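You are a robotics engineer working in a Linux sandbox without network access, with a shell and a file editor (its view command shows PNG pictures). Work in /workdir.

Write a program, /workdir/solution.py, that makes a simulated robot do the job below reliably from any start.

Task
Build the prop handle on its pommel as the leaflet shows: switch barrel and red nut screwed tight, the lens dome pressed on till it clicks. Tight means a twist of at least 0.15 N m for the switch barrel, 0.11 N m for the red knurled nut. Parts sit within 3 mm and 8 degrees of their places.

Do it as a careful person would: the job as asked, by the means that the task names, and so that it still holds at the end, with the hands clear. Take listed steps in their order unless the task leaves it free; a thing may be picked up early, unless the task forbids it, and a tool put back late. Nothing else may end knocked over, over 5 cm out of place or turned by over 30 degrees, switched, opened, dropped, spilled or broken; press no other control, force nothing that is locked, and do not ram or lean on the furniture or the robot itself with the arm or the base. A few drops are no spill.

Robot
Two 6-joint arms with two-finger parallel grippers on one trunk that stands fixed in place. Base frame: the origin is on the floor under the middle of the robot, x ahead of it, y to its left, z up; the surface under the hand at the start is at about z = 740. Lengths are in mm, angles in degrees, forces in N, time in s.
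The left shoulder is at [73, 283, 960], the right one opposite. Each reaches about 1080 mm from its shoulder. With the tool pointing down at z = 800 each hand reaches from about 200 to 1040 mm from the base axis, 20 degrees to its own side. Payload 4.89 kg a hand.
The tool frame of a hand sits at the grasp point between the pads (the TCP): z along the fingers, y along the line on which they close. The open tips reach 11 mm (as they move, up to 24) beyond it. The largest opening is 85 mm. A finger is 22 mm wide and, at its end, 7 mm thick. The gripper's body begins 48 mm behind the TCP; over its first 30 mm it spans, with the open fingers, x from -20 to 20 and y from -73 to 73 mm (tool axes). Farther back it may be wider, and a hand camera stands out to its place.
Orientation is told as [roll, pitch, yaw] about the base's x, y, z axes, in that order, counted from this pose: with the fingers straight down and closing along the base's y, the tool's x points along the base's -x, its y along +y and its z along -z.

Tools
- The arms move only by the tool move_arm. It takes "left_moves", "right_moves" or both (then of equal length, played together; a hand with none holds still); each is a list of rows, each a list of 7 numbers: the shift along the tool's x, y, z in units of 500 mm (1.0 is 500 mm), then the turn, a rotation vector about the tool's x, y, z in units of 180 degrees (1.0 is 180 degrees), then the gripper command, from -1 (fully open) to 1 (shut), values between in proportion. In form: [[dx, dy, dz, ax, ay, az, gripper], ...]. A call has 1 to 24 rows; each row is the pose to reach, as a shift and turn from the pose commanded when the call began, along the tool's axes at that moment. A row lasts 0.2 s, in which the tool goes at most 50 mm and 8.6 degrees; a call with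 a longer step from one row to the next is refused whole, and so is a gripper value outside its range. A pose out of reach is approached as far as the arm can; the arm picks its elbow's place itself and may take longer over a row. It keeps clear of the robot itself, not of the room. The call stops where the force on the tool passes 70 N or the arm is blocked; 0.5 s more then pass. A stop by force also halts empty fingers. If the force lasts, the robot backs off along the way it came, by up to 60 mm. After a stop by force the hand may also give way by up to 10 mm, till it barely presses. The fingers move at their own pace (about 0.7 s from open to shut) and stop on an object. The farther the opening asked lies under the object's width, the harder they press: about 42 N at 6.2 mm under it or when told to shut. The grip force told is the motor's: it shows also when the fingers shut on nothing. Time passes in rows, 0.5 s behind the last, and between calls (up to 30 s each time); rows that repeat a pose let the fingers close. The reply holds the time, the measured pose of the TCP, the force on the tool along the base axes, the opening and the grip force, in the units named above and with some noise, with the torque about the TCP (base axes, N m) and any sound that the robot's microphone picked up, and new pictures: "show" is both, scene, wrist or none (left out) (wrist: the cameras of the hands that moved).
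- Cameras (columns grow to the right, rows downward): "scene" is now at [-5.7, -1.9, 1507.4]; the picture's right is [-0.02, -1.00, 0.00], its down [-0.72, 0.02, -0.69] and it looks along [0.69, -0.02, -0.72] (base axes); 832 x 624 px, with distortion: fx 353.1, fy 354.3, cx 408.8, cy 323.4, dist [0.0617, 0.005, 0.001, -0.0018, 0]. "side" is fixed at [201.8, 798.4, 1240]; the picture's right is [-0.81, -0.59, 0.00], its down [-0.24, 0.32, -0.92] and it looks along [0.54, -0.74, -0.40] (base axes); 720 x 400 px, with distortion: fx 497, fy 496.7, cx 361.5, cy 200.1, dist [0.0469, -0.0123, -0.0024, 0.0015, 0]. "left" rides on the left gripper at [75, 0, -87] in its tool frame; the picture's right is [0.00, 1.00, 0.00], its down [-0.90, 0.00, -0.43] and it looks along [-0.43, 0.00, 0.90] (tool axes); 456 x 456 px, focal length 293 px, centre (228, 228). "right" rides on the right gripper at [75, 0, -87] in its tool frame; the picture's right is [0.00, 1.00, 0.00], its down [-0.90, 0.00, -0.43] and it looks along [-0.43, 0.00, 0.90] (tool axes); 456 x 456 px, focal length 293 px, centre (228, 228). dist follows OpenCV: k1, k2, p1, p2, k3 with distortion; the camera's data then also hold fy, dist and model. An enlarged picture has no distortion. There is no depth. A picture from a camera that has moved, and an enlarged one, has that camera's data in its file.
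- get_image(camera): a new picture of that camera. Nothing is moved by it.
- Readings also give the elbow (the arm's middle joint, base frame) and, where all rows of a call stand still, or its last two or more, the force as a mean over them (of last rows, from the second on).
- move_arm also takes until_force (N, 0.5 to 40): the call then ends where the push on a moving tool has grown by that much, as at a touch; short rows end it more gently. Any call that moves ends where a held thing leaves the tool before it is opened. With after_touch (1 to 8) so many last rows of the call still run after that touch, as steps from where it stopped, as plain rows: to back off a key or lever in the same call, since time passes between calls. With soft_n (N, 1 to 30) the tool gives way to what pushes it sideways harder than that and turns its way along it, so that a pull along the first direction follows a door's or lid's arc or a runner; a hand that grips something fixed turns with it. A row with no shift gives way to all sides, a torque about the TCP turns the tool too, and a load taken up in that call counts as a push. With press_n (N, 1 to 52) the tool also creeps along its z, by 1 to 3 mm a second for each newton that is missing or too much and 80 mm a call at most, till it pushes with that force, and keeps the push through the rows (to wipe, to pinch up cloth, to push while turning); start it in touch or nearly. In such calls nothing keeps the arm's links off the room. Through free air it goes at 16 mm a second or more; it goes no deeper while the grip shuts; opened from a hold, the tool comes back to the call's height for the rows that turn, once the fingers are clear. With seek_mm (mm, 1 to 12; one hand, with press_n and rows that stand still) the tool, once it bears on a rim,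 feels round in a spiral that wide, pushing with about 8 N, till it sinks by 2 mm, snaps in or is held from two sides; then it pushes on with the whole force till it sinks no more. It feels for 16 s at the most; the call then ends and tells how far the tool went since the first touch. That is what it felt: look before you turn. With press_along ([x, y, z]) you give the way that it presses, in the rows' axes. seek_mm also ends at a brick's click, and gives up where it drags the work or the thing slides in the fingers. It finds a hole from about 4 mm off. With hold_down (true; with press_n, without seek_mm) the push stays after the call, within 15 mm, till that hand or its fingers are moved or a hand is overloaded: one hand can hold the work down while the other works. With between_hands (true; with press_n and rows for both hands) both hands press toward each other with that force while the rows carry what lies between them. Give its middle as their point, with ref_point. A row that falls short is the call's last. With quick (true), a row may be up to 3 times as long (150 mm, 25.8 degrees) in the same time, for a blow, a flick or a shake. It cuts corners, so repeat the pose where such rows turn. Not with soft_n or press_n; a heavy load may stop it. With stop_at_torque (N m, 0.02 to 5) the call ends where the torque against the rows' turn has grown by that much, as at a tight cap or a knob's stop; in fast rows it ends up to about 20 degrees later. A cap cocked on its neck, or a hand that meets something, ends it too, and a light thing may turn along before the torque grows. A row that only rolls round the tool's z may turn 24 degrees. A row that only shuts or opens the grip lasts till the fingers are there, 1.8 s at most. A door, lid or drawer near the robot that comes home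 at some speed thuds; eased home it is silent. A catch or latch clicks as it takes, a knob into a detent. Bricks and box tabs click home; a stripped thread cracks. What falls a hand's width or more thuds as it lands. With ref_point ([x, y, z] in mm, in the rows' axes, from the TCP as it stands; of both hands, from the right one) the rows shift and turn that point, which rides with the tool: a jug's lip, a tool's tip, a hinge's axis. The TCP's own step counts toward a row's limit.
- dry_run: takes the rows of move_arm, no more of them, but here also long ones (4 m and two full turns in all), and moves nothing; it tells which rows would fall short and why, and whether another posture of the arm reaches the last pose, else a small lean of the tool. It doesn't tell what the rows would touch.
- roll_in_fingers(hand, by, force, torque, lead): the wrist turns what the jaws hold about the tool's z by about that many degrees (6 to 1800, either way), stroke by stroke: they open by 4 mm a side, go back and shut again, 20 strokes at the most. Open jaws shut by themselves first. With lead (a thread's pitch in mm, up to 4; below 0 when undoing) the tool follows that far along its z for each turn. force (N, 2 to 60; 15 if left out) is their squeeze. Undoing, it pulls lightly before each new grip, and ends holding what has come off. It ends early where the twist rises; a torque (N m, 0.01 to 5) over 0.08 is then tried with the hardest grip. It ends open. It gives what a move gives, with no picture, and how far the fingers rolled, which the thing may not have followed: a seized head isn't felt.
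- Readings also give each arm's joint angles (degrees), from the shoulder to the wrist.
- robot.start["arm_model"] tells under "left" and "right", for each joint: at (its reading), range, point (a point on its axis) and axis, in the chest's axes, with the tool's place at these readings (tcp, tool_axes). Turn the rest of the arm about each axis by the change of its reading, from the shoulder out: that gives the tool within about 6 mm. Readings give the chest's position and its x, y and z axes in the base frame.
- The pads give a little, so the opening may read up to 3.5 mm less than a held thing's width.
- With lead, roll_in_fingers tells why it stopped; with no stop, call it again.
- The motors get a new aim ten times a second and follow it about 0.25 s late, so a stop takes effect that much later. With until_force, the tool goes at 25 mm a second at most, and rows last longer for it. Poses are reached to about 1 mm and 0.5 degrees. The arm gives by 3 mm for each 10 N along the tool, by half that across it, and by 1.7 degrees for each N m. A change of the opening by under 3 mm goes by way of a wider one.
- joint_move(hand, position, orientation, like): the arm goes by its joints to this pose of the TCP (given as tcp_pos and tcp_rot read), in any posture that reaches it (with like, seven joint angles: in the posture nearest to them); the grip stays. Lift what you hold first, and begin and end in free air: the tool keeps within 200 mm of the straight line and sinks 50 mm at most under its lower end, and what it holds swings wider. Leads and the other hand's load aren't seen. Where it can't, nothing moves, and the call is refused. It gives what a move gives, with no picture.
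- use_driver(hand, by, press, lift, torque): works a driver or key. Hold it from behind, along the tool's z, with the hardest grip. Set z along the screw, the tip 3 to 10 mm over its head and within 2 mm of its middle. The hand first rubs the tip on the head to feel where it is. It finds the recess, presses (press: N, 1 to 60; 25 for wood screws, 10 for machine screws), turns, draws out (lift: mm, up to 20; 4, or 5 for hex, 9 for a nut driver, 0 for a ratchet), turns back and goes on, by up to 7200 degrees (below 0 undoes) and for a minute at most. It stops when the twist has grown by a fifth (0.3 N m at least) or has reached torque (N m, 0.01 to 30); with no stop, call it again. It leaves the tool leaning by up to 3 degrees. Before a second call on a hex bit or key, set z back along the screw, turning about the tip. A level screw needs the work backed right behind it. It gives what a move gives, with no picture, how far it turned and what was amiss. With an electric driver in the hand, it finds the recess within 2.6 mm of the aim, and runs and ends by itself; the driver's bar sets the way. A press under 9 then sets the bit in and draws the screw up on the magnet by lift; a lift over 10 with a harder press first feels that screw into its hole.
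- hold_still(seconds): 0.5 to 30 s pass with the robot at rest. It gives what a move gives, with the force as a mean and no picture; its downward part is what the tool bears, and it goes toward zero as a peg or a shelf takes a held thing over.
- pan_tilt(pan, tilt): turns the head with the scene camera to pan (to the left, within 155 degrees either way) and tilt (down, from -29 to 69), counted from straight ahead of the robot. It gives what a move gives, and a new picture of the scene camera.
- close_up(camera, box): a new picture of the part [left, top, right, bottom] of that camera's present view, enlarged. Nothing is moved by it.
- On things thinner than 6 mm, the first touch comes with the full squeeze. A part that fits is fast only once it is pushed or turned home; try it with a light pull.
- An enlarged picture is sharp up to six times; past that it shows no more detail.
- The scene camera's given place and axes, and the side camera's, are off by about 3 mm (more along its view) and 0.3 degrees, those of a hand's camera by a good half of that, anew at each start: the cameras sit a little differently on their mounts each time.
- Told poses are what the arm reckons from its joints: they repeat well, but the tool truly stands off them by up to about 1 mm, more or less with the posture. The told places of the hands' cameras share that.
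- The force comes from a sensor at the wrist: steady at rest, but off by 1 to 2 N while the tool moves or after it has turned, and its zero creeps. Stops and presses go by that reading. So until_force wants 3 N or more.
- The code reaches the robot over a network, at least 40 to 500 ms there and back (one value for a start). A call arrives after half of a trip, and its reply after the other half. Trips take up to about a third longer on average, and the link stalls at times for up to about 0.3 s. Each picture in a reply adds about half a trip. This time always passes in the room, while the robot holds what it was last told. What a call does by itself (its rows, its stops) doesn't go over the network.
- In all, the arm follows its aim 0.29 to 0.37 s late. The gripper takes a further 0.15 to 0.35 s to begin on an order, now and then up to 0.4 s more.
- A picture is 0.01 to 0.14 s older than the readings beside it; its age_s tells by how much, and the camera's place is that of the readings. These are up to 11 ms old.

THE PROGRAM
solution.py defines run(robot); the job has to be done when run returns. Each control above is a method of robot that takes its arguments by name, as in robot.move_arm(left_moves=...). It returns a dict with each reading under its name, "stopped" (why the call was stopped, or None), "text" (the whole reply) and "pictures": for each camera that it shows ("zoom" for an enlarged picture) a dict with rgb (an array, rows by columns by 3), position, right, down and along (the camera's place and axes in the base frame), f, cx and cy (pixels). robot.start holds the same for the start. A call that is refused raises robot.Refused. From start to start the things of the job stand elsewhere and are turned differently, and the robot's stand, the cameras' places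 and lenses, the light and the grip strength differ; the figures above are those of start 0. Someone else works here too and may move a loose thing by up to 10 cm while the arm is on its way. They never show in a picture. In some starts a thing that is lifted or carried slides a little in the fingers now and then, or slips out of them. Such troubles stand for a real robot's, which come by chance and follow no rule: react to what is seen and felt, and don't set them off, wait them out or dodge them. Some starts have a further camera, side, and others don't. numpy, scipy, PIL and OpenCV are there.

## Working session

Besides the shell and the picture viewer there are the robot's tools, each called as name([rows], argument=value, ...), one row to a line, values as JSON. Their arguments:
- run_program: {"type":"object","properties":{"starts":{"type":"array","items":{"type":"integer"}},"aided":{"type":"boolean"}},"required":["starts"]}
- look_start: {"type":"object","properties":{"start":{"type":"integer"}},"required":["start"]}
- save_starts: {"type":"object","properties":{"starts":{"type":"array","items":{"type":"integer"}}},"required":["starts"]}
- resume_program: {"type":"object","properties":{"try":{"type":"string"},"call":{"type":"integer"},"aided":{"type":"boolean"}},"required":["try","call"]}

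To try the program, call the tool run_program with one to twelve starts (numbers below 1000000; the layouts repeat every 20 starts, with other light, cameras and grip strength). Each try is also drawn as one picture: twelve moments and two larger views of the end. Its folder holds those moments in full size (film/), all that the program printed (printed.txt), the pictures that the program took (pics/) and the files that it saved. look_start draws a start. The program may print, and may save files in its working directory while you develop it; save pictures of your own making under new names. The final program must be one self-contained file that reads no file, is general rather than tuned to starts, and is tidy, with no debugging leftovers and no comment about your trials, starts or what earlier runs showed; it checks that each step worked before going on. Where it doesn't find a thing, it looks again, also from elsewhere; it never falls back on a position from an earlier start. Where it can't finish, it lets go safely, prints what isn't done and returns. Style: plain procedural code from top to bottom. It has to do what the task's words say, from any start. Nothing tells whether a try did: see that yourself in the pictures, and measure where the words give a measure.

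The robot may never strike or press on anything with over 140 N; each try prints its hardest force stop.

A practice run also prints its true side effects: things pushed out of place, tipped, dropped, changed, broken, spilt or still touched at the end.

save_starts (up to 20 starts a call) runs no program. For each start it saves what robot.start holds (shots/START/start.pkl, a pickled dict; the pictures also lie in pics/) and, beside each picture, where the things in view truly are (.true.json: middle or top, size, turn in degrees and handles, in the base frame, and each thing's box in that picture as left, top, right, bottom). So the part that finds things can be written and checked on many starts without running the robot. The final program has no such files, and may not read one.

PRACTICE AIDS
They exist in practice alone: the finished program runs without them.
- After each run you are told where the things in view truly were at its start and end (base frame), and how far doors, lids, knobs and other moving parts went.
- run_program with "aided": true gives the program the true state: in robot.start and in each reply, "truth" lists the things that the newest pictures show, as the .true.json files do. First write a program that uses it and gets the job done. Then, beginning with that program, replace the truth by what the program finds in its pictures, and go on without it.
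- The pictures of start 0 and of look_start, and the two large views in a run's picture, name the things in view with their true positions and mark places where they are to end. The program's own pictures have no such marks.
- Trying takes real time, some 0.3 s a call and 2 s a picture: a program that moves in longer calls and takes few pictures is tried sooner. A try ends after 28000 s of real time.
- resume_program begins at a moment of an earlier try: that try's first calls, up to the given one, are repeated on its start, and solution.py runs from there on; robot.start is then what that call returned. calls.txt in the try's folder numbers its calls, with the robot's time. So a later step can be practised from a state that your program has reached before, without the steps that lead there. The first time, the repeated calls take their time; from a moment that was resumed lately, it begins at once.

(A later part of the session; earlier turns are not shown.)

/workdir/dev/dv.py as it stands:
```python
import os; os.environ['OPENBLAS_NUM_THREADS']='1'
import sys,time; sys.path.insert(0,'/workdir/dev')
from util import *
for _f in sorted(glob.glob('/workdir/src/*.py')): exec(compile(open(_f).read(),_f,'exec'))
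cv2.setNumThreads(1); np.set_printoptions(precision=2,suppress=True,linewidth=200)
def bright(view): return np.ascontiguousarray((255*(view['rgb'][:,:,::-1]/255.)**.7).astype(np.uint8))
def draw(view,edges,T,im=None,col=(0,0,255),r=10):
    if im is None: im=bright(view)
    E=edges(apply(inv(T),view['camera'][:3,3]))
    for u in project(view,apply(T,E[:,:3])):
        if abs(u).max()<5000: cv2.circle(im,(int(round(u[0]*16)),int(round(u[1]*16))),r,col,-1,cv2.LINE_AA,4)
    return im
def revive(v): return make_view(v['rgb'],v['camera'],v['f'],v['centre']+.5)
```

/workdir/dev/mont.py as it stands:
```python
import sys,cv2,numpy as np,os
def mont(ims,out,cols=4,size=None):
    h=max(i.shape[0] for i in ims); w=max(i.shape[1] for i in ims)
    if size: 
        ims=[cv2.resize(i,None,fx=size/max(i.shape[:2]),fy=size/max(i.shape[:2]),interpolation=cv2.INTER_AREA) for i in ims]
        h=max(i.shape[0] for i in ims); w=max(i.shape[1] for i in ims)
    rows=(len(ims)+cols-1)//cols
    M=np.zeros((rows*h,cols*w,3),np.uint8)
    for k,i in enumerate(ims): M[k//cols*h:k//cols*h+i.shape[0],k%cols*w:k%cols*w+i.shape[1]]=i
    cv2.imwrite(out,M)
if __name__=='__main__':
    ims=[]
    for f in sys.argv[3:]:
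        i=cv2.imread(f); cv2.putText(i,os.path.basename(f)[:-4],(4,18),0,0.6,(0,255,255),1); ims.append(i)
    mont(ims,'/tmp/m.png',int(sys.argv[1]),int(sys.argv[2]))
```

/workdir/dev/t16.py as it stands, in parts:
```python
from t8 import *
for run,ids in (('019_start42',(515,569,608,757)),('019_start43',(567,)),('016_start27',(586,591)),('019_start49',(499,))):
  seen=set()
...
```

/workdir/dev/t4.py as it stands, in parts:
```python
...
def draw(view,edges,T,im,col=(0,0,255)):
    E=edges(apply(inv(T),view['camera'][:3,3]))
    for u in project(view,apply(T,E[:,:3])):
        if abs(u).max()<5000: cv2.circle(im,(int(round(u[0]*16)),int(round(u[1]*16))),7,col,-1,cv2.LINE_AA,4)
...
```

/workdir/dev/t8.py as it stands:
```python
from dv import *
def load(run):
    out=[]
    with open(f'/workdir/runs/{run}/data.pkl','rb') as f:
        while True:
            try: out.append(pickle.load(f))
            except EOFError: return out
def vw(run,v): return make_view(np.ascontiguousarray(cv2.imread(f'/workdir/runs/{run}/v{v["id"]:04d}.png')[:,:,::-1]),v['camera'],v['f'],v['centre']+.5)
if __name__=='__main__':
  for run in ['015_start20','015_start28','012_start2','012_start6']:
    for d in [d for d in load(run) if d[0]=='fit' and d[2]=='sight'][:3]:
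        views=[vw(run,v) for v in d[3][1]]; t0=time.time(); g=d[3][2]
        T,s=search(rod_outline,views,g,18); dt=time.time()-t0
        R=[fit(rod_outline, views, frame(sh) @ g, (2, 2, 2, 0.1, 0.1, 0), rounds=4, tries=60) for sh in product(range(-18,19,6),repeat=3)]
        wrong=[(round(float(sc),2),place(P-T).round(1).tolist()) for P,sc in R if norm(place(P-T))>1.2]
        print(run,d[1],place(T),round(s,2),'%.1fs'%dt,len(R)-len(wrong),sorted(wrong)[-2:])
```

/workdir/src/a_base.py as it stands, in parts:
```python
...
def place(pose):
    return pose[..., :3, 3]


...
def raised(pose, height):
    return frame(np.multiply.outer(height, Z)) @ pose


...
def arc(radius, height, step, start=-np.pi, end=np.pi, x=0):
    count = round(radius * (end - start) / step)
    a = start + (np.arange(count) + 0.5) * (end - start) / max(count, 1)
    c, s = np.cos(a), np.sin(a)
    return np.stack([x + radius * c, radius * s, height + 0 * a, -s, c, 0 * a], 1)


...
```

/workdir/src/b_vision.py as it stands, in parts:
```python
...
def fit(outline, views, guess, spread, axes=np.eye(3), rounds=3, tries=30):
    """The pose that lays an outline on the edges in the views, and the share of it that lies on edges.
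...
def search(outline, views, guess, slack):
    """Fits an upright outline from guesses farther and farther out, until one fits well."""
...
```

run_program(starts=[50,51,52,53,54,55,56,57,58,43], aided=true)

```text
start 50: the program ran to its end; ended at 1285 s after 667 calls; force stops 0; side effects: none; picture: runs/025_start50/film.png
truly, at the start (base frame, mm): belt collar middle [764.0, 415.0, 745.0], turned -22.0 degrees; leather grip ring middle [686.0, -59.0, 760.0], turned -29.0 degrees; brass spacer middle [578.0, 19.0, 755.0], turned -165.0 degrees; leather grip ring middle [844.0, 187.0, 758.0], turned -88.0 degrees; brass spacer middle [685.0, 100.0, 755.0], turned 60.0 degrees; leather grip ring middle [617.0, 261.0, 760.0], turned 34.0 degrees; brass spacer middle [515.0, 162.0, 744.0], turned 175.0 degrees; leather grip ring middle [724.0, 295.0, 760.0], turned 141.0 degrees; blue guard middle [815.0, 21.0, 755.0], turned -92.0 degrees; green light ring middle [573.0, -246.0, 755.0], turned -156.0 degrees; finned neck middle [630.0, -125.0, 758.0], turned 65.0 degrees; white ring middle [554.0, -172.0, 753.0], turned -54.0 degrees; flared emitter middle [581.0, -371.0, 755.0], turned -108.0 degrees; switch barrel middle [600.0, -48.0, 806.0], turned 135.0 degrees; red knurled nut middle [678.0, -208.0, 757.0], turned 13.0 degrees; green lens dome middle [748.0, -228.0, 759.0], turned 177.0 degrees
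truly, at the end (base frame, mm): belt collar middle [738.0, -9.0, 780.0], turned -91.0 degrees; leather grip ring middle [739.0, -1.0, 872.0], turned -31.0 degrees; brass spacer middle [739.0, -2.0, 859.0], turned -167.0 degrees; leather grip ring middle [738.0, -2.0, 846.0], turned -119.0 degrees; brass spacer middle [739.0, -3.0, 833.0], turned 46.0 degrees; leather grip ring middle [739.0, -2.0, 820.0], turned 11.0 degrees; brass spacer middle [737.0, -2.0, 807.0], turned 162.0 degrees; leather grip ring middle [738.0, -3.0, 794.0], turned 112.0 degrees; blue guard middle [739.0, -2.0, 885.0], turned -98.0 degrees; green light ring middle [739.0, -2.0, 933.0], turned -140.0 degrees; finned neck middle [738.0, -2.0, 944.0], turned 71.0 degrees; white ring middle [738.0, -2.0, 955.0], turned -26.0 degrees; flared emitter middle [738.0, -2.0, 968.0], turned -15.0 degrees; switch barrel middle [737.0, -1.0, 944.0], turned -114.0 degrees; red knurled nut middle [738.0, -2.0, 983.0], turned 3.0 degrees; green lens dome middle [738.0, -2.0, 1000.0], turned 171.0 degrees
At the leather grip ring: neither hand can take the leather grip ring.
At the green light ring: neither hand can take the green light ring.
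At the finned neck: neither hand can take the finned neck.
At the white ring: neither hand can take the white ring.
At the flared emitter: neither hand can take the flared emitter.
The red knurled nut took a twist of 0.32 N m.
At the lens dome: neither hand can take the lens dome.
The prop handle is built.

start 51: the program ran to its end; ended at 1610 s after 798 calls; force stops 0; side effects: none; picture: runs/025_start51/film.png
truly, at the start (base frame, mm): belt collar middle [589.0, -57.0, 756.0], turned -109.0 degrees; leather grip ring middle [806.0, 91.0, 749.0], turned -116.0 degrees; brass spacer middle [710.0, 153.0, 755.0], turned 14.0 degrees; leather grip ring middle [778.0, -102.0, 760.0], turned 133.0 degrees; brass spacer middle [535.0, 14.0, 755.0], turned -43.0 degrees; leather grip ring middle [508.0, 310.0, 757.0], turned -69.0 degrees; brass spacer middle [746.0, -9.0, 755.0], turned -10.0 degrees; leather grip ring middle [777.0, 303.0, 760.0], turned 146.0 degrees; blue guard middle [663.0, 66.0, 755.0], turned -39.0 degrees; green light ring middle [791.0, -168.0, 754.0], turned -55.0 degrees; finned neck middle [469.0, -294.0, 747.0], turned -11.0 degrees; white ring middle [540.0, -453.0, 744.0], turned -31.0 degrees; flared emitter middle [664.0, -452.0, 749.0], turned -144.0 degrees; switch barrel middle [486.0, -203.0, 795.0], turned -67.0 degrees; red knurled nut middle [666.0, -274.0, 757.0], turned 102.0 degrees; green lens dome middle [706.0, -249.0, 759.0], turned 87.0 degrees
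truly, at the end (base frame, mm): belt collar middle [689.0, -59.0, 780.0], turned -96.0 degrees; leather grip ring middle [689.0, -53.0, 871.0], turned -140.0 degrees; brass spacer middle [688.0, -52.0, 806.0], turned -21.0 degrees; leather grip ring middle [689.0, -53.0, 819.0], turned 125.0 degrees; brass spacer middle [688.0, -52.0, 832.0], turned -58.0 degrees; leather grip ring middle [689.0, -52.0, 845.0], turned -167.0 degrees; brass spacer middle [688.0, -52.0, 858.0], turned -34.0 degrees; leather grip ring middle [688.0, -51.0, 793.0], turned 108.0 degrees; blue guard middle [688.0, -52.0, 884.0], turned -58.0 degrees; green light ring middle [688.0, -52.0, 933.0], turned -38.0 degrees; finned neck middle [688.0, -52.0, 944.0], turned 9.0 degrees; white ring middle [688.0, -53.0, 955.0], turned 6.0 degrees; flared emitter middle [688.0, -52.0, 968.0], turned -108.0 degrees; switch barrel middle [690.0, -51.0, 944.0], turned 127.0 degrees; red knurled nut middle [688.0, -52.0, 983.0], turned 101.0 degrees; green lens dome middle [688.0, -52.0, 1000.0], turned 110.0 degrees
At the blue guard: the blue guard is not where it was seen.
At the white ring: neither hand can take the white ring.
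At the flared emitter: neither hand can take the flared emitter.
The red knurled nut took a twist of 0.27 N m.
At the lens dome: neither hand can take the lens dome.
The prop handle is built.

start 52: the program ran to its end; ended at 1026 s after 415 calls; force stops 0; side effects: none; picture: runs/025_start52/film.png
truly, at the start (base frame, mm): belt collar middle [543.0, 227.0, 751.0], turned -162.0 degrees; leather grip ring middle [676.0, 404.0, 760.0], turned 167.0 degrees; brass spacer middle [730.0, 414.0, 752.0], turned 98.0 degrees; leather grip ring middle [708.0, -22.0, 760.0], turned 79.0 degrees; brass spacer middle [865.0, 217.0, 744.0], turned -8.0 degrees; leather grip ring middle [784.0, 203.0, 760.0], turned -8.0 degrees; brass spacer middle [831.0, 100.0, 755.0], turned 28.0 degrees; leather grip ring middle [668.0, -75.0, 760.0], turned 80.0 degrees; blue guard middle [852.0, -81.0, 751.0], turned 178.0 degrees; green light ring middle [772.0, -346.0, 744.0], turned -6.0 degrees; finned neck middle [642.0, -304.0, 758.0], turned -94.0 degrees; white ring middle [687.0, -153.0, 755.0], turned -167.0 degrees; flared emitter middle [769.0, -62.0, 760.0], turned 177.0 degrees; switch barrel middle [559.0, -263.0, 806.0], turned -179.0 degrees; red knurled nut middle [861.0, -245.0, 746.0], turned -6.0 degrees; green lens dome middle [566.0, -111.0, 759.0], turned -50.0 degrees
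truly, at the end (base frame, mm): belt collar middle [738.0, 43.0, 780.0], turned -87.0 degrees; leather grip ring middle [676.0, 404.0, 760.0], turned 167.0 degrees; brass spacer middle [738.0, 48.0, 841.0], turned 36.0 degrees; leather grip ring middle [739.0, 48.0, 820.0], turned 81.0 degrees; brass spacer middle [739.0, 49.0, 833.0], turned -22.0 degrees; leather grip ring middle [738.0, 48.0, 794.0], turned -27.0 degrees; brass spacer middle [739.0, 47.0, 807.0], turned 21.0 degrees; leather grip ring middle [792.0, 76.0, 766.0], turned 110.0 degrees; blue guard middle [852.0, -81.0, 751.0], turned 178.0 degrees; green light ring middle [772.0, -346.0, 744.0], turned -6.0 degrees; finned neck middle [642.0, -304.0, 758.0], turned -94.0 degrees; white ring middle [687.0, -153.0, 755.0], turned -167.0 degrees; flared emitter middle [769.0, -62.0, 760.0], turned 177.0 degrees; switch barrel middle [559.0, -263.0, 806.0], turned -179.0 degrees; red knurled nut middle [861.0, -245.0, 746.0], turned -6.0 degrees; green lens dome middle [566.0, -111.0, 759.0], turned -50.0 degrees
laid leathe 90; At the brass spacer: the brass spacer does not show in its place.
At the brass spacer: the brass spacer is not where it was seen.
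At the brass spacer: the brass spacer is not where it was seen.
At the brass spacer: the brass spacer is not where it was seen.
At the brass spacer: the brass spacer is not where it was seen.
At the brass spacer: the brass spacer is not where it was seen.
At the brass spacer: no brass spacer is in sight.
At the brass spacer: the brass spacer is not where it was seen.
Not done: brass spacer, leather grip ring, blue guard, switch barrel, green light ring, finned neck, white ring, flared emitter, red knurled nut, lens dome.

start 53: the program ran to its end; ended at 670 s after 213 calls; force stops 0; side effects: none; picture: runs/025_start53/film.png
truly, at the start (base frame, mm): belt collar middle [704.0, 114.0, 756.0], turned -105.0 degrees; leather grip ring middle [638.0, 262.0, 760.0], turned -13.0 degrees; brass spacer middle [695.0, 222.0, 755.0], turned -112.0 degrees; leather grip ring middle [853.0, 240.0, 760.0], turned -38.0 degrees; brass spacer middle [638.0, -71.0, 755.0], turned 118.0 degrees; leather grip ring middle [717.0, -9.0, 760.0], turned -20.0 degrees; brass spacer middle [589.0, 165.0, 744.0], turned -49.0 degrees; leather grip ring middle [633.0, 11.0, 760.0], turned 176.0 degrees; blue guard middle [599.0, -245.0, 752.0], turned 13.0 degrees; green light ring middle [838.0, -73.0, 755.0], turned 127.0 degrees; finned neck middle [703.0, -75.0, 758.0], turned -33.0 degrees; white ring middle [913.0, -145.0, 744.0], turned -138.0 degrees; flared emitter middle [575.0, -115.0, 749.0], turned -166.0 degrees; switch barrel middle [761.0, -210.0, 806.0], turned 158.0 degrees; red knurled nut middle [843.0, -310.0, 757.0], turned -29.0 degrees; green lens dome middle [885.0, -20.0, 759.0], turned -4.0 degrees
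truly, at the end (base frame, mm): belt collar middle [652.0, 46.0, 767.0], turned -137.0 degrees; leather grip ring middle [638.0, 262.0, 760.0], turned -13.0 degrees; brass spacer middle [695.0, 222.0, 755.0], turned -112.0 degrees; leather grip ring middle [853.0, 240.0, 760.0], turned -38.0 degrees; brass spacer middle [638.0, -71.0, 755.0], turned 118.0 degrees; leather grip ring middle [717.0, -9.0, 760.0], turned -20.0 degrees; brass spacer middle [589.0, 165.0, 744.0], turned -49.0 degrees; leather grip ring middle [633.0, 10.0, 760.0], turned 177.0 degrees; blue guard middle [599.0, -245.0, 752.0], turned 13.0 degrees; green light ring middle [838.0, -73.0, 755.0], turned 127.0 degrees; finned neck middle [703.0, -75.0, 758.0], turned -33.0 degrees; white ring middle [913.0, -145.0, 744.0], turned -138.0 degrees; flared emitter middle [575.0, -115.0, 749.0], turned -166.0 degrees; switch barrel middle [761.0, -210.0, 806.0], turned 158.0 degrees; red knurled nut middle [843.0, -310.0, 757.0], turned -29.0 degrees; green lens dome middle [885.0, -20.0, 759.0], turned -4.0 degrees
laid belt c 90; At the belt collar: the belt collar is not where it was seen.
At the belt collar: the belt collar is not where it was seen.
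At the belt collar: the belt collar is not where it was seen.
At the belt collar: the belt collar is not where it was seen.
At the belt collar: the belt collar is not where it was seen.
At the belt collar: the belt collar is not where it was seen.
At the belt collar: the belt collar is not where it was seen.
At the belt collar: the belt collar cannot go on the rod as it is held.
Not done: belt collar, leather grip ring, brass spacer, leather grip ring, brass spacer, leather grip ring, brass spacer, leather grip ring, blue guard, switch barrel, green light ring, finned neck, white ring, flared emitter, red knurled nut, lens dome.

start 54: the program ran to its end; ended at 537 s after 174 calls; force stops 0; side effects: none; picture: runs/025_start54/film.png
truly, at the start (base frame, mm): belt collar middle [830.0, 349.0, 745.0], turned 133.0 degrees; leather grip ring middle [681.0, -104.0, 760.0], turned 22.0 degrees; brass spacer middle [656.0, -39.0, 755.0], turned -106.0 degrees; leather grip ring middle [873.0, 11.0, 760.0], turned 37.0 degrees; brass spacer middle [665.0, -159.0, 755.0], turned -3.0 degrees; leather grip ring middle [728.0, 327.0, 749.0], turned -76.0 degrees; brass spacer middle [902.0, 101.0, 750.0], turned 106.0 degrees; leather grip ring middle [807.0, -160.0, 760.0], turned -143.0 degrees; blue guard middle [559.0, -22.0, 744.0], turned -34.0 degrees; green light ring middle [692.0, -252.0, 755.0], turned 86.0 degrees; finned neck middle [748.0, -434.0, 747.0], turned -156.0 degrees; white ring middle [873.0, -59.0, 755.0], turned 168.0 degrees; flared emitter middle [594.0, -213.0, 754.0], turned -28.0 degrees; switch barrel middle [688.0, 95.0, 806.0], turned -14.0 degrees; red knurled nut middle [669.0, -392.0, 757.0], turned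 -170.0 degrees; green lens dome middle [878.0, -107.0, 759.0], turned -70.0 degrees
truly, at the end (base frame, mm): belt collar middle [663.0, 133.0, 767.0], turned -58.0 degrees; leather grip ring middle [681.0, -104.0, 760.0], turned 22.0 degrees; brass spacer middle [656.0, -39.0, 755.0], turned -106.0 degrees; leather grip ring middle [873.0, 11.0, 760.0], turned 37.0 degrees; brass spacer middle [665.0, -159.0, 755.0], turned -3.0 degrees; leather grip ring middle [728.0, 327.0, 749.0], turned -76.0 degrees; brass spacer middle [902.0, 101.0, 750.0], turned 106.0 degrees; leather grip ring middle [807.0, -160.0, 760.0], turned -143.0 degrees; blue guard middle [559.0, -22.0, 744.0], turned -34.0 degrees; green light ring middle [692.0, -252.0, 755.0], turned 86.0 degrees; finned neck middle [748.0, -434.0, 747.0], turned -156.0 degrees; white ring middle [873.0, -59.0, 755.0], turned 168.0 degrees; flared emitter middle [594.0, -213.0, 754.0], turned -28.0 degrees; switch barrel middle [688.0, 95.0, 806.0], turned -14.0 degrees; red knurled nut middle [669.0, -392.0, 757.0], turned -170.0 degrees; green lens dome middle [878.0, -107.0, 759.0], turned -70.0 degrees
laid belt c 90; At the belt collar: the belt collar is not where it was seen.
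At the belt collar: the belt collar is not where it was seen.
At the belt collar: the belt collar is not where it was seen.
At the belt collar: the belt collar is not where it was seen.
At the belt collar: the belt collar is not where it was seen.
At the belt collar: the belt collar is not where it was seen.
At the belt collar: the belt collar is not where it was seen.
At the belt collar: the belt collar is not where it was seen.
Not done: belt collar, leather grip ring, brass spacer, leather grip ring, brass spacer, leather grip ring, brass spacer, leather grip ring, blue guard, switch barrel, green light ring, finned neck, white ring, flared emitter, red knurled nut, lens dome.

start 55: the program ran to its end; ended at 1291 s after 734 calls; force stops 0; side effects: none; picture: runs/025_start55/film.png
truly, at the start (base frame, mm): belt collar middle [798.0, 281.0, 756.0], turned 172.0 degrees; leather grip ring middle [550.0, -62.0, 757.0], turned 44.0 degrees; brass spacer middle [689.0, 459.0, 744.0], turned -145.0 degrees; leather grip ring middle [789.0, 402.0, 760.0], turned 110.0 degrees; brass spacer middle [726.0, 262.0, 755.0], turned 161.0 degrees; leather grip ring middle [682.0, 31.0, 760.0], turned 12.0 degrees; brass spacer middle [607.0, 192.0, 755.0], turned -152.0 degrees; leather grip ring middle [603.0, 26.0, 760.0], turned 32.0 degrees; blue guard middle [668.0, -357.0, 744.0], turned -158.0 degrees; green light ring middle [830.0, -81.0, 755.0], turned -24.0 degrees; finned neck middle [828.0, -319.0, 755.0], turned 4.0 degrees; white ring middle [894.0, -246.0, 744.0], turned 35.0 degrees; flared emitter middle [651.0, 108.0, 760.0], turned 40.0 degrees; switch barrel middle [831.0, 0.0, 806.0], turned -159.0 degrees; red knurled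 nut middle [572.0, -304.0, 757.0], turned -16.0 degrees; green lens dome middle [652.0, -290.0, 759.0], turned 9.0 degrees
truly, at the end (base frame, mm): belt collar middle [738.0, 40.0, 780.0], turned -89.0 degrees; leather grip ring middle [739.0, 48.0, 872.0], turned 51.0 degrees; brass spacer middle [738.0, 48.0, 859.0], turned 174.0 degrees; leather grip ring middle [739.0, 48.0, 794.0], turned 75.0 degrees; brass spacer middle [738.0, 48.0, 807.0], turned 137.0 degrees; leather grip ring middle [739.0, 48.0, 846.0], turned 4.0 degrees; brass spacer middle [738.0, 48.0, 833.0], turned -161.0 degrees; leather grip ring middle [739.0, 48.0, 820.0], turned 30.0 degrees; blue guard middle [738.0, 48.0, 885.0], turned -125.0 degrees; green light ring middle [739.0, 48.0, 933.0], turned -16.0 degrees; finned neck middle [738.0, 48.0, 944.0], turned 67.0 degrees; white ring middle [738.0, 48.0, 955.0], turned 53.0 degrees; flared emitter middle [738.0, 48.0, 968.0], turned 35.0 degrees; switch barrel middle [736.0, 48.0, 944.0], turned -102.0 degrees; red knurled nut middle [738.0, 48.0, 983.0], turned -13.0 degrees; green lens dome middle [738.0, 48.0, 1000.0], turned 68.0 degrees
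At the brass spacer: neither hand can take the brass spacer.
At the blue guard: neither hand can take the blue guard.
At the switch barrel: the switch barrel has slipped.
At the green light ring: the right arm was stopped: stopped in row 1 (right hand): the held thing left the tool; the commanded pose is now the measured one.
At the white ring: neither hand can take the white ring.
At the flared emitter: neither hand can take the flared emitter.
At the red knurled nut: neither hand can take the red knurled nut.
The red knurled nut took a twist of 0.27 N m.
At the lens dome: neither hand can take the lens dome.
The prop handle is built.

start 56: the program ran to its end; ended at 1673 s after 924 calls; force stops 0; side effects: none; picture: runs/025_start56/film.png
truly, at the start (base frame, mm): belt collar middle [486.0, 27.0, 745.0], turned -120.0 degrees; leather grip ring middle [596.0, 115.0, 760.0], turned -75.0 degrees; brass spacer middle [798.0, 294.0, 751.0], turned -34.0 degrees; leather grip ring middle [667.0, -134.0, 760.0], turned 155.0 degrees; brass spacer middle [664.0, 357.0, 744.0], turned 156.0 degrees; leather grip ring middle [502.0, 239.0, 757.0], turned -62.0 degrees; brass spacer middle [714.0, 25.0, 755.0], turned -123.0 degrees; leather grip ring middle [571.0, 55.0, 760.0], turned -97.0 degrees; blue guard middle [481.0, -91.0, 744.0], turned 23.0 degrees; green light ring middle [524.0, -372.0, 755.0], turned 82.0 degrees; finned neck middle [744.0, -107.0, 758.0], turned -21.0 degrees; white ring middle [725.0, -415.0, 753.0], turned 14.0 degrees; flared emitter middle [820.0, -380.0, 749.0], turned -9.0 degrees; switch barrel middle [782.0, -194.0, 806.0], turned -122.0 degrees; red knurled nut middle [615.0, -411.0, 757.0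], turned 68.0 degrees; green lens dome middle [598.0, -90.0, 759.0], turned 83.0 degrees
truly, at the end (base frame, mm): belt collar middle [688.0, -59.0, 780.0], turned -89.0 degrees; leather grip ring middle [688.0, -52.0, 794.0], turned -84.0 degrees; brass spacer middle [689.0, -52.0, 859.0], turned -65.0 degrees; leather grip ring middle [689.0, -53.0, 846.0], turned 122.0 degrees; brass spacer middle [688.0, -52.0, 833.0], turned 116.0 degrees; leather grip ring middle [689.0, -52.0, 872.0], turned -77.0 degrees; brass spacer middle [687.0, -52.0, 807.0], turned -144.0 degrees; leather grip ring middle [689.0, -52.0, 820.0], turned -106.0 degrees; blue guard middle [689.0, -52.0, 885.0], turned 13.0 degrees; green light ring middle [689.0, -52.0, 933.0], turned 107.0 degrees; finned neck middle [688.0, -52.0, 944.0], turned -17.0 degrees; white ring middle [689.0, -52.0, 955.0], turned 82.0 degrees; flared emitter middle [688.0, -53.0, 968.0], turned 14.0 degrees; switch barrel middle [686.0, -52.0, 944.0], turned -97.0 degrees; red knurled nut middle [688.0, -52.0, 983.0], turned 79.0 degrees; green lens dome middle [688.0, -52.0, 1000.0], turned 80.0 degrees
At the belt collar: neither hand can take the belt collar.
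laid leathe 90; At the brass spacer: neither hand can take the brass spacer.
At the green light ring: neither hand can take the green light ring.
At the finned neck: neither hand can take the finned neck.
At the white ring: neither hand can take the white ring.
At the flared emitter: neither hand can take the flared emitter.
At the red knurled nut: neither hand can take the red knurled nut.
The red knurled nut took a twist of 0.17 N m.
At the lens dome: neither hand can take the lens dome.
The prop handle is built.

start 57: the program ran to its end; ended at 1746 s after 886 calls; force stops 0; side effects: none; picture: runs/025_start57/film.png
truly, at the start (base frame, mm): belt collar middle [651.0, 259.0, 756.0], turned -17.0 degrees; leather grip ring middle [772.0, 330.0, 760.0], turned -104.0 degrees; brass spacer middle [816.0, 258.0, 755.0], turned 92.0 degrees; leather grip ring middle [702.0, 191.0, 760.0], turned 72.0 degrees; brass spacer middle [688.0, 395.0, 755.0], turned 118.0 degrees; leather grip ring middle [850.0, 318.0, 755.0], turned 102.0 degrees; brass spacer middle [555.0, 319.0, 754.0], turned -85.0 degrees; leather grip ring middle [614.0, 419.0, 756.0], turned 9.0 degrees; blue guard middle [651.0, -326.0, 751.0], turned -9.0 degrees; green light ring middle [552.0, 5.0, 753.0], turned 17.0 degrees; finned neck middle [717.0, 128.0, 758.0], turned 78.0 degrees; white ring middle [726.0, -44.0, 755.0], turned 72.0 degrees; flared emitter middle [824.0, 29.0, 760.0], turned 43.0 degrees; switch barrel middle [523.0, -111.0, 795.0], turned -14.0 degrees; red knurled nut middle [912.0, -238.0, 746.0], turned -133.0 degrees; green lens dome middle [562.0, -192.0, 759.0], turned -81.0 degrees
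truly, at the end (base frame, mm): belt collar middle [737.0, 42.0, 780.0], turned -95.0 degrees; leather grip ring middle [739.0, 47.0, 793.0], turned -131.0 degrees; brass spacer middle [739.0, 47.0, 806.0], turned 54.0 degrees; leather grip ring middle [739.0, 47.0, 819.0], turned 46.0 degrees; brass spacer middle [738.0, 48.0, 832.0], turned 80.0 degrees; leather grip ring middle [739.0, 47.0, 871.0], turned 62.0 degrees; brass spacer middle [739.0, 47.0, 858.0], turned -120.0 degrees; leather grip ring middle [739.0, 48.0, 845.0], turned -67.0 degrees; blue guard middle [738.0, 48.0, 884.0], turned -11.0 degrees; green light ring middle [739.0, 48.0, 933.0], turned 11.0 degrees; finned neck middle [737.0, 48.0, 944.0], turned 71.0 degrees; white ring middle [739.0, 48.0, 955.0], turned 79.0 degrees; flared emitter middle [738.0, 48.0, 968.0], turned 36.0 degrees; switch barrel middle [740.0, 49.0, 944.0], turned 123.0 degrees; red knurled nut middle [738.0, 48.0, 983.0], turned -125.0 degrees; green lens dome middle [738.0, 48.0, 1000.0], turned -60.0 degrees
At the brass spacer: the left arm was stopped: stopped in row 9 (left hand): the held thing left the tool; the commanded pose is now the measured one.
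At the green light ring: neither hand can take the green light ring.
At the green light ring: the green light ring is not where it was seen.
At the green light ring: the green light ring is not where it was seen.
At the green light ring: the green light ring is not where it was seen.
At the green light ring: the green light ring is not where it was seen.
At the green light ring: no green light ring is in sight.
At the green light ring: the green light ring is not where it was seen.
At the finned neck: neither hand can take the finned neck.
At the flared emitter: neither hand can take the flared emitter.
At the red knurled nut: neither hand can take the red knurled nut.
The red knurled nut took a twist of 0.25 N m.
At the lens dome: dev: cannot lay.
The prop handle is built.

start 58: the program ran to its end; ended at 1855 s after 944 calls; force stops 0; side effects: none; picture: runs/025_start58/film.png
truly, at the start (base frame, mm): belt collar middle [483.0, 16.0, 745.0], turned -91.0 degrees; leather grip ring middle [580.0, 186.0, 760.0], turned 100.0 degrees; brass spacer middle [546.0, 250.0, 755.0], turned -169.0 degrees; leather grip ring middle [495.0, -132.0, 755.0], turned -34.0 degrees; brass spacer middle [489.0, 191.0, 744.0], turned -159.0 degrees; leather grip ring middle [622.0, 112.0, 760.0], turned 137.0 degrees; brass spacer middle [487.0, 266.0, 744.0], turned -130.0 degrees; leather grip ring middle [467.0, 78.0, 749.0], turned -49.0 degrees; blue guard middle [747.0, -465.0, 754.0], turned -14.0 degrees; green light ring middle [526.0, -386.0, 755.0], turned 17.0 degrees; finned neck middle [701.0, -279.0, 758.0], turned -84.0 degrees; white ring middle [570.0, -259.0, 755.0], turned -122.0 degrees; flared emitter middle [784.0, -230.0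, 760.0], turned -5.0 degrees; switch barrel middle [651.0, -197.0, 806.0], turned 18.0 degrees; red knurled nut middle [558.0, -134.0, 757.0], turned 125.0 degrees; green lens dome middle [558.0, -456.0, 759.0], turned 77.0 degrees
truly, at the end (base frame, mm): belt collar middle [689.0, -108.0, 780.0], turned -90.0 degrees; leather grip ring middle [688.0, -101.0, 820.0], turned 65.0 degrees; brass spacer middle [688.0, -101.0, 859.0], turned 155.0 degrees; leather grip ring middle [689.0, -102.0, 872.0], turned -46.0 degrees; brass spacer middle [688.0, -102.0, 833.0], turned 178.0 degrees; leather grip ring middle [689.0, -102.0, 846.0], turned 112.0 degrees; brass spacer middle [688.0, -101.0, 807.0], turned -169.0 degrees; leather grip ring middle [689.0, -102.0, 794.0], turned -60.0 degrees; blue guard middle [688.0, -102.0, 885.0], turned 36.0 degrees; green light ring middle [689.0, -102.0, 933.0], turned 41.0 degrees; finned neck middle [688.0, -101.0, 944.0], turned -73.0 degrees; white ring middle [687.0, -101.0, 955.0], turned -117.0 degrees; flared emitter middle [688.0, -102.0, 968.0], turned 7.0 degrees; switch barrel middle [686.0, -101.0, 944.0], turned -109.0 degrees; red knurled nut middle [688.0, -102.0, 983.0], turned 98.0 degrees; green lens dome middle [688.0, -102.0, 1000.0], turned 105.0 degrees
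At the belt collar: neither hand can take the belt collar.
At the belt collar: the left hand missed its hold.
At the blue guard: neither hand can take the blue guard.
At the finned neck: neither hand can take the finned neck.
At the white ring: neither hand can take the white ring.
At the flared emitter: dev: cannot lay.
At the red knurled nut: neither hand can take the red knurled nut.
The red knurled nut took a twist of 0.19 N m.
At the lens dome: dev: cannot lay.
The prop handle is built.

start 43: the program ran to its end; ended at 1420 s after 699 calls; force stops 0; side effects: none; picture: runs/025_start43/film.png
truly, at the start (base frame, mm): belt collar middle [497.0, 66.0, 752.0], turned 35.0 degrees; leather grip ring middle [828.0, 247.0, 749.0], turned -121.0 degrees; brass spacer middle [763.0, -33.0, 755.0], turned 154.0 degrees; leather grip ring middle [547.0, -82.0, 760.0], turned 155.0 degrees; brass spacer middle [800.0, 100.0, 750.0], turned 154.0 degrees; leather grip ring middle [618.0, 180.0, 760.0], turned 178.0 degrees; brass spacer middle [522.0, -8.0, 755.0], turned 59.0 degrees; leather grip ring middle [519.0, 234.0, 760.0], turned 10.0 degrees; blue guard middle [557.0, -330.0, 755.0], turned 30.0 degrees; green light ring middle [796.0, -406.0, 752.0], turned -87.0 degrees; finned neck middle [755.0, -269.0, 758.0], turned -29.0 degrees; white ring middle [594.0, -192.0, 755.0], turned -163.0 degrees; flared emitter middle [592.0, -409.0, 760.0], turned 143.0 degrees; switch barrel middle [650.0, 14.0, 806.0], turned 125.0 degrees; red knurled nut middle [467.0, -230.0, 746.0], turned -72.0 degrees; green lens dome middle [724.0, -411.0, 759.0], turned -121.0 degrees
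truly, at the end (base frame, mm): belt collar middle [688.0, -59.0, 780.0], turned -90.0 degrees; leather grip ring middle [688.0, -53.0, 794.0], turned -151.0 degrees; brass spacer middle [688.0, -52.0, 833.0], turned 140.0 degrees; leather grip ring middle [689.0, -52.0, 846.0], turned 156.0 degrees; brass spacer middle [689.0, -52.0, 859.0], turned 135.0 degrees; leather grip ring middle [689.0, -52.0, 820.0], turned 156.0 degrees; brass spacer middle [688.0, -53.0, 807.0], turned 53.0 degrees; leather grip ring middle [689.0, -53.0, 872.0], turned -22.0 degrees; blue guard middle [688.0, -53.0, 885.0], turned 47.0 degrees; green light ring middle [688.0, -51.0, 933.0], turned -60.0 degrees; finned neck middle [688.0, -52.0, 944.0], turned -7.0 degrees; white ring middle [688.0, -51.0, 955.0], turned -159.0 degrees; flared emitter middle [688.0, -52.0, 968.0], turned 170.0 degrees; switch barrel middle [686.0, -52.0, 944.0], turned -101.0 degrees; red knurled nut middle [688.0, -52.0, 983.0], turned -84.0 degrees; green lens dome middle [688.0, -52.0, 1000.0], turned -76.0 degrees
laid belt c 90; At the leather grip ring: neither hand can take the leather grip ring.
At the green light ring: neither hand can take the green light ring.
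At the finned neck: neither hand can take the finned neck.
At the white ring: neither hand can take the white ring.
At the flared emitter: neither hand can take the flared emitter.
At the red knurled nut: neither hand can take the red knurled nut.
The red knurled nut took a twist of 0.25 N m.
At the lens dome: dev: cannot lay.
The prop handle is built.
```

```bash
cd /workdir; for s in 50 55 56 58 43 51 57; do echo == $s; grep -E 'CURVE|tighten' runs/025_start$s/trace.txt | python -c "
import sys,re,ast
for l in sys.stdin:
    if 'CURVE' in l: print(' ',l.split('CURVE')[1].strip())
    else:
        v=ast.literal_eval(l[l.index('['):]); z=sum(v[-3:])/3; print('      ',*[int(round(100*(x-z))) for x in v[-19:-3]])
" | head -16; done
```

```text
== 50
  T0.00 y192 780/-91 794/112 807/163 820/11 833/47 846/-118 859/-166 872/-30 885/-96 944/-78
       -7 -8 3 -6 0 -9 3 5 4 4 0 1 23 28 35 36
  T0.34 y180 780/-91 794/112 807/163 820/11 833/47 846/-119 859/-167 872/-30 885/-97 944/-90
       1 0 0 0 1 1 26 46 53 56 65
  T0.59 y166 780/-92 794/112 807/162 820/11 833/46 846/-119 859/-167 872/-31 885/-97 944/-104
       1 1 -1 -2 -2 -1 43 43 39 43 61 70 87 90
  T0.89 y156 780/-91 794/112 807/163 820/11 833/47 846/-119 859/-167 872/-31 885/-97 944/-114
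       1 1 0 1 1 1 1 1 3 1 0 1 0 -1 0 0
       7 -5 -3 -2 -2 1 0 0 30 35
== 55
  T0.00 y206 780/-89 794/75 807/137 820/30 833/-161 846/5 859/175 872/52 885/-124 944/-63
       9 5 16 6 6 5 6 -1 -2 -2 16 19 23 27 34 39
  T0.35 y190 780/-89 794/75 807/137 820/30 833/-161 846/4 859/175 872/51 885/-125 944/-80
       5 4 5 -1 1 -2 25 45 8 8 29 44 53 67
  T0.58 y180 780/-90 794/75 807/137 820/29 833/-162 846/4 859/174 872/51 885/-125 944/-91
       -7 28 11 10 13 45 71 77 61 33 52 49 40 43 85 94
  T0.89 y168 780/-90 794/75 807/137 820/29 833/-162 846/3 859/174 872/50 885/-126 944/-102
       -2 -1 -1 -2 -3 -2 0 0 1 2 1 1 2 2 1 2
       13 8 3 4 3 0 -1 0 22 25 30
== 56
  T0.00 y222 780/-89 794/-84 807/-144 820/-105 833/117 846/124 859/-63 872/-75 885/16 944/-47
       -5 3 7 12 11 15 22 15 6 9 16 15 26 30 28 37
  T0.31 y190 780/-89 794/-84 807/-144 820/-105 833/117 846/123 859/-64 872/-75 885/15 944/-79
       2 15 10 5 27 37 29 23 19 22 9 36 51 48 57 65
  T0.59 y180 780/-89 794/-84 807/-144 820/-106 833/116 846/123 859/-64 872/-76 885/15 944/-89
       -2 15 10 7 21 35 25 26 18 18 9 42 50 59 45 46
  T0.54 y180 780/-89 794/-84 807/-144 820/-106 833/116 846/123 859/-64 872/-76 885/14 944/-91
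       0 19 10 8 16 40 36 27 21 16 6 26 52 51 48 49
  T0.52 y178 780/-89 794/-84 807/-144 820/-106 833/116 846/123 859/-65 872/-77 885/14 944/-92
       0 18 14 8 22 38 36 32 25 22 11 35 57 62 53 48
  T0.58 y176 780/-89 794/-84 807/-144 820/-106 833/116 846/122 859/-65 872/-77 885/14 944/-94
       3 19 13 6 20 34 24 26 20 19 9 36 61 57 47 55
  T0.58 y174 780/-89 794/-84 807/-144 820/-106 833/116 846/122 859/-65 872/-77 885/14 944/-95
       -3 13 6 6 22 32 25 20 17 14 11 38 53 55 48 51
  T0.54 y174 780/-89 794/-84 807/-144 820/-106 833/116 846/122 859/-65 872/-77 885/13 944/-96
       11 24 18 16 14 11 8 10 10 19 14 16 11 9 8 9
== 58
  T0.00 y214 780/-90 794/-60 807/-167 820/67 833/-180 846/115 859/158 872/-42 885/41 944/-56
       -22 -22 -22 -10 -7 -2 1 3 5 10 13 9 5 10 27 31
  T0.30 y188 780/-90 794/-60 807/-167 820/67 833/180 846/115 859/158 872/-42 885/40 944/-83
       -26 0 -1 -7 -1 13 19 25 24 22 23 17 14 7 29 46
  T0.38 y176 780/-90 794/-60 807/-167 820/67 833/180 846/114 859/157 872/-43 885/39 944/-94
       -25 -25 0 -7 -9 3 20 24 15 13 11 1 18 47 52 60
  T0.57 y170 780/-90 794/-60 807/-168 820/66 833/179 846/114 859/156 872/-44 885/39 944/-99
       -23 -4 -8 -13 10 20 16 23 8 11 1 36 56 62 58 52
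  T0.63 y168 780/-90 794/-60 807/-168 820/66 833/179 846/113 859/156 872/-44 885/38 944/-103
       -25 6 -4 -10 7 19 22 18 17 17 8 26 50 59 60 55
  T0.62 y166 780/-90 794/-60 807/-168 820/66 833/179 846/113 859/156 872/-45 885/38 944/-104
       -21 2 -5 -9 -2 24 22 21 14 13 -2 24 49 61 54 62
  T0.59 y164 780/-90 794/-60 807/-168 820/66 833/178 846/113 859/155 872/-45 885/37 944/-106
       -23 0 2 -6 1 20 27 22 12 16 7 21 51 57 63 58
  T0.62 y162 780/-90 794/-60 807/-168 820/65 833/178 846/112 859/155 872/-46 885/37 944/-108
       18 8 14 11 10 5 9 18 20 19 10 16 11 10 12 15
== 43
  T0.00 y214 780/-90 794/-151 807/53 820/156 833/141 846/156 859/136 872/-21 885/48 944/-55
       -9 1 -10 -16 -18 -15 7 11 11 19 23 22 24 27 29 36
  T0.31 y194 780/-90 794/-151 807/53 820/156 833/141 846/156 859/136 872/-22 885/48 944/-75
       -4 -6 -4 16 16 18 41 18 24 33 38 43 42 54 59 65
  T0.59 y178 780/-90 794/-151 807/53 820/156 833/141 846/156 859/135 872/-22 885/47 944/-91
       25 26 50 24 29 46 71 75 49 53 37 19 55 79 87 95
  T0.86 y170 780/-90 794/-151 807/53 820/156 833/141 846/156 859/135 872/-22 885/47 944/-101
       -26 -24 -26 -25 -26 -27 -10 -11 -11 1 1 2 15 21 27 24
== 51
  T0.00 y164 780/-92 794/113 807/-14 820/133 833/-50 846/-158 859/-25 872/-130 885/-48 944/-105
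       -6 11 14 16 12 17 17 16 13 20 19 24 22 21 24 25
  T0.25 y122 780/-92 794/112 807/-15 820/132 833/-51 846/-160 858/-26 871/-132 884/-49 944/-149
       -1 -2 -1 -7 -5 -4 23 25 26 28
  T0.27 y112 780/-93 794/112 807/-16 820/131 833/-51 845/-161 858/-27 871/-133 884/-50 944/-160
       -8 29 27 17 30 26 35 33 36 39 30 35 16 21 38 44
  T0.41 y80 780/-93 794/112 807/-16 819/130 832/-52 845/-161 858/-28 871/-134 884/-52 944/170
       -5 22 34 43 30 29 19 17 38 43 43 46 46 50 51 51
  T0.50 y50 780/-95 794/110 806/-19 819/128 832/-55 845/-165 858/-31 871/-137 884/-55 944/139
       -1 2 0 0 -2 -2 34 28 16 17 46 54 56
  T0.55 y44 780/-96 794/108 806/-20 819/126 832/-57 845/-166 858/-33 871/-139 884/-57 944/132
       1 0 30 38 26 16 15 28 59 73 56 56 44 21 69 117
  T0.91 y38 780/-97 794/107 806/-22 819/125 832/-58 845/-168 858/-35 871/-141 884/-59 944/127
       -4 -4 -1 -1 -2 -2 0 0 1 2 -1 2 1 2 2 1
       13 9 3 3 3 -2 -2 0 21 16 24 14 11 18 22 33
== 57
  T0.00 y180 780/-91 794/-126 807/61 820/53 833/87 846/-59 859/-111 872/71 885/-1 944/-89
       -14 -3 -1 -2 -9 6 17 12 9 16 17 17 18 28 25 28
  T0.21 y138 780/-92 794/-127 807/60 820/52 833/86 846/-60 859/-113 871/69 884/-3 944/-133
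       -3 0 -1 -9 -8 -13 7 15 16 23 23
  T0.23 y124 780/-92 794/-127 807/59 820/52 833/86 846/-61 858/-113 871/69 884/-3 944/-148
       19 17 19 -2 0 -1 37 34
  T0.35 y118 780/-92 794/-127 807/59 820/52 833/85 846/-61 858/-113 871/68 884/-4 944/-153
       -9 24 24 26 23 25 26 8 25 31 35 39 34 33 40 38
  T0.39 y86 780/-92 794/-127 807/59 819/51 832/85 845/-62 858/-114 871/67 884/-5 944/176
       -2 28 36 19 12 47 46 52 48 44 48 50 49 50 56 53
  T0.49 y56 780/-94 794/-129 806/57 819/49 832/82 845/-64 858/-117 871/65 884/-8 944/145
       -1 -3 -2 4 6 6 37 32 7 19 40 54 57 60
  T0.57 y48 780/-95 794/-130 806/55 819/47 832/81 845/-66 858/-119 871/63 884/-10 944/137
       2 29 29 19 28 37 55 52 63 57 74 49 36 36 20 9
  T0.64 y36 780/-95 793/-131 806/55 819/47 832/80 845/-67 858/-120 871/62 884/-11 944/123
       15 11 10 11 12 9 23 8 4 5 4 0 1 0 23 29
```

```bash
cd /workdir/dev; cat > t22.py <<'E'
from t8 import *
from mont import mont
ims=[]
for run,lab in [('025_start51','F'),('025_start57','F'),('022_start51','F'),('022_start53','F'),('022_start57','F'),('019_start43','F')]+[(r,'s') for r in '025_start43 025_start50 025_start55 025_start56 025_start58 022_start50 022_start52 022_start54 022_start55 022_start56 022_start58 022_start59 022_start62 019_start40 019_start41 019_start42 019_start45 019_start49'.split()]:
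    D=load(run); W={d[1]:d[3] for d in D if d[0]=='view'}
    S=[d for d in D if d[0]=='search' and len(W[d[3][1][0]['id']]['built'])==9]
    if not S: print(run,'none'); continue
    d=S[-1]; V=[vw(run,v) for v in d[3][1]]; tip=d[5][0]
    hole=lambda eye: np.vstack([arc(5.35,0,.3),arc(4.5,-.85,.3)])
    g,s=fit(hole,V,raised(tip,-10.2),(.6,.6,.6,.1,.1,0),rounds=4,tries=60)
    print(run,lab,place(g-tip),'off %.2f'%norm(place(g-tip)[:2]),round(s,2))
    im=draw(V[0],hole,g); cv2.putText(im,run+lab,(4,30),0,1,(0,255,255),2); ims.append(im)
mont(ims[:12],'/tmp/m.png',6,250)
E
python t22.py
```

```text
025_start51 F [ 0.52  0.18 -9.53] off 0.55 0.42
025_start57 F [ -0.07   0.45 -10.3 ] off 0.45 0.56
022_start51 F [  0.54   0.4  -10.22] off 0.67 0.51
022_start53 F [  0.28   0.5  -10.04] off 0.57 0.6
022_start57 F [  0.53   0.08 -10.1 ] off 0.53 0.54
019_start43 F [ -0.25   0.2  -10.14] off 0.32 0.43
025_start43 s [ 0.48 -0.51 -9.94] off 0.71 0.49
025_start50 s [  0.53   0.48 -10.17] off 0.71 0.48
025_start55 s [  0.27  -0.03 -10.13] off 0.27 0.55
025_start56 s [ 0.4  -0.03 -9.93] off 0.40 0.54
025_start58 s [ -0.04  -0.08 -10.03] off 0.09 0.62
022_start50 s [ 0.36  0.22 -9.85] off 0.42 0.42
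022_start52 s [  0.28  -0.4  -10.3 ] off 0.49 0.55
022_start54 s [ -0.07  -0.22 -10.16] off 0.23 0.47
022_start55 s [  0.11   0.44 -10.21] off 0.46 0.53
022_start56 s [  0.85  -0.06 -10.07] off 0.85 0.57
022_start58 s [-0.16 -0.48 -9.34] off 0.51 0.44
022_start59 s [ -0.4   -0.12 -10.19] off 0.42 0.6
022_start62 s [ -0.28  -0.02 -10.09] off 0.28 0.45
019_start40 s [ -0.63  -0.04 -10.06] off 0.63 0.6
019_start41 s [ -0.35  -0.01 -10.32] off 0.35 0.5
019_start42 s [  0.15  -0.35 -10.1 ] off 0.38 0.56
019_start45 s [ 0.34 -0.35 -9.28] off 0.49 0.39
019_start49 s [ -0.23  -0.13 -10.06] off 0.26 0.59
```

View /tmp/m.png

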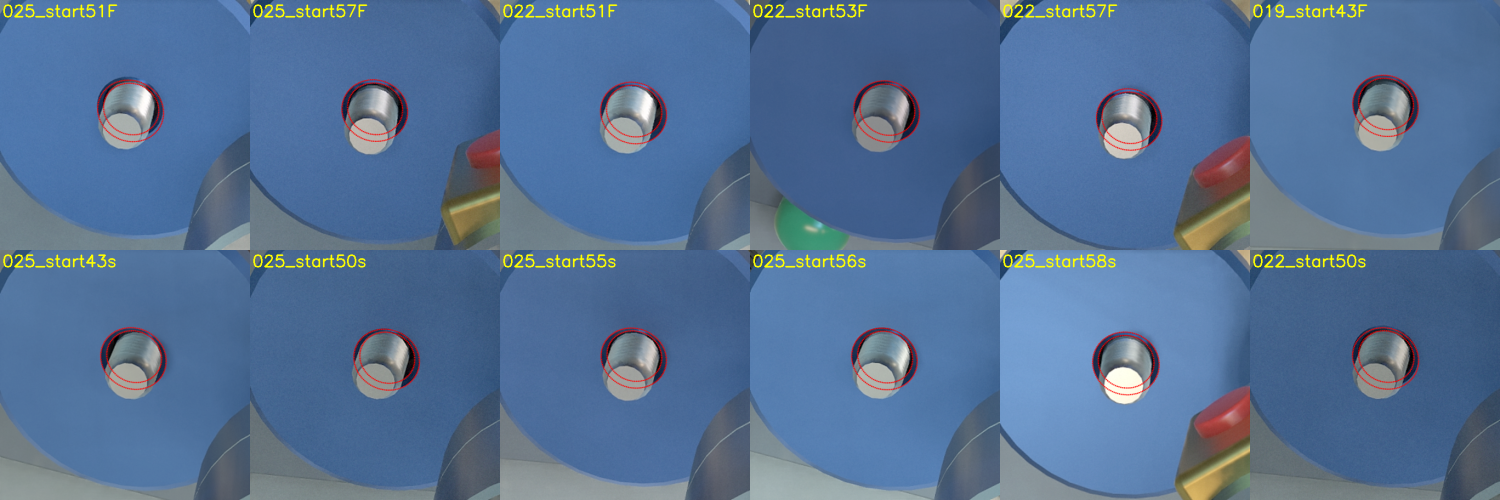

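```bash
cd /workdir/dev; cat > t23.py <<'E'
import re,glob,json,sys,numpy as np
def things(s):
    best=[]
    for f in sorted(glob.glob(f'/workdir/shots/{s%20}/pics/*.true.json')):
        T=[t for t in json.load(open(f))['things'] if t['name'] in('leather grip ring','brass spacer')]
        if len(T)>len(best): best=T
    return best
for f in sorted(glob.glob('/workdir/runs/*/trace.txt')):
    run=f.split('/')[-2]
    if sys.argv[1:] and not run.startswith(tuple(sys.argv[1:])): continue
    T=things(int(run.split('start')[1])); L=open(f).read().split('\n'); order=[]; first=None; y=None; on=False; kind=None
    for l in L:
        m=re.search(r' build (.*)',l)
        if m and m[1]!=kind: kind=m[1]; first=None
        m=re.search(r' pick \((leather grip ring|brass spacer) <(\S+) (\S+)',l)
        if m:
            d=[np.hypot(t['centre'][0]-float(m[2]),t['centre'][1]-float(m[3]))+1e3*(t['name']!=m[1]) for t in T]; k=int(np.argmin(d))
            if d[k]<25: first=str(k+1)
            elif first is None: first='?'
        if 'inspect' in l and kind in('leather grip ring','brass spacer') and first: order.append(first)
        if kind=='switch barrel' and 'run_down' in l: on=True
        m=re.search(r'find_marker.*barrel.* y(-?\d+)> ([\d.]+)',l)
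        if on and m and y is None and float(m[2])>.3: y=int(m[1])%360
    if y: print(run,len(T),''.join(order),y)
E
python t23.py
```

```text
012_start2 7 1652347 46
012_start6 7 7256341 243
015_start28 7 7614523 247
016_start24 7 1472563 201
016_start27 7 1256347 201
019_start40 7 5674123 194
019_start41 7 3674125 200
019_start42 7 1652743 208
019_start43 7 1632547 162
019_start45 7 1432765 194
019_start49 7 7634125 190
022_start50 7 7456321 192
022_start51 7 7234561 172
022_start52 7 5634?21 200
022_start53 7 327?165 192
022_start54 7 3274561 220
022_start55 7 3476521 212
022_start56 7 3614725 216
022_start57 7 1234765 234
022_start58 7 1674523 216
022_start59 7 5634721 236
022_start62 7 1652743 218
025_start43 7 1652347 214
025_start50 7 7654321 192
025_start51 7 7234561 164
025_start55 7 3476521 206
025_start56 7 1674?25 222
025_start57 7 1234765 180
025_start58 7 7614523 214
```

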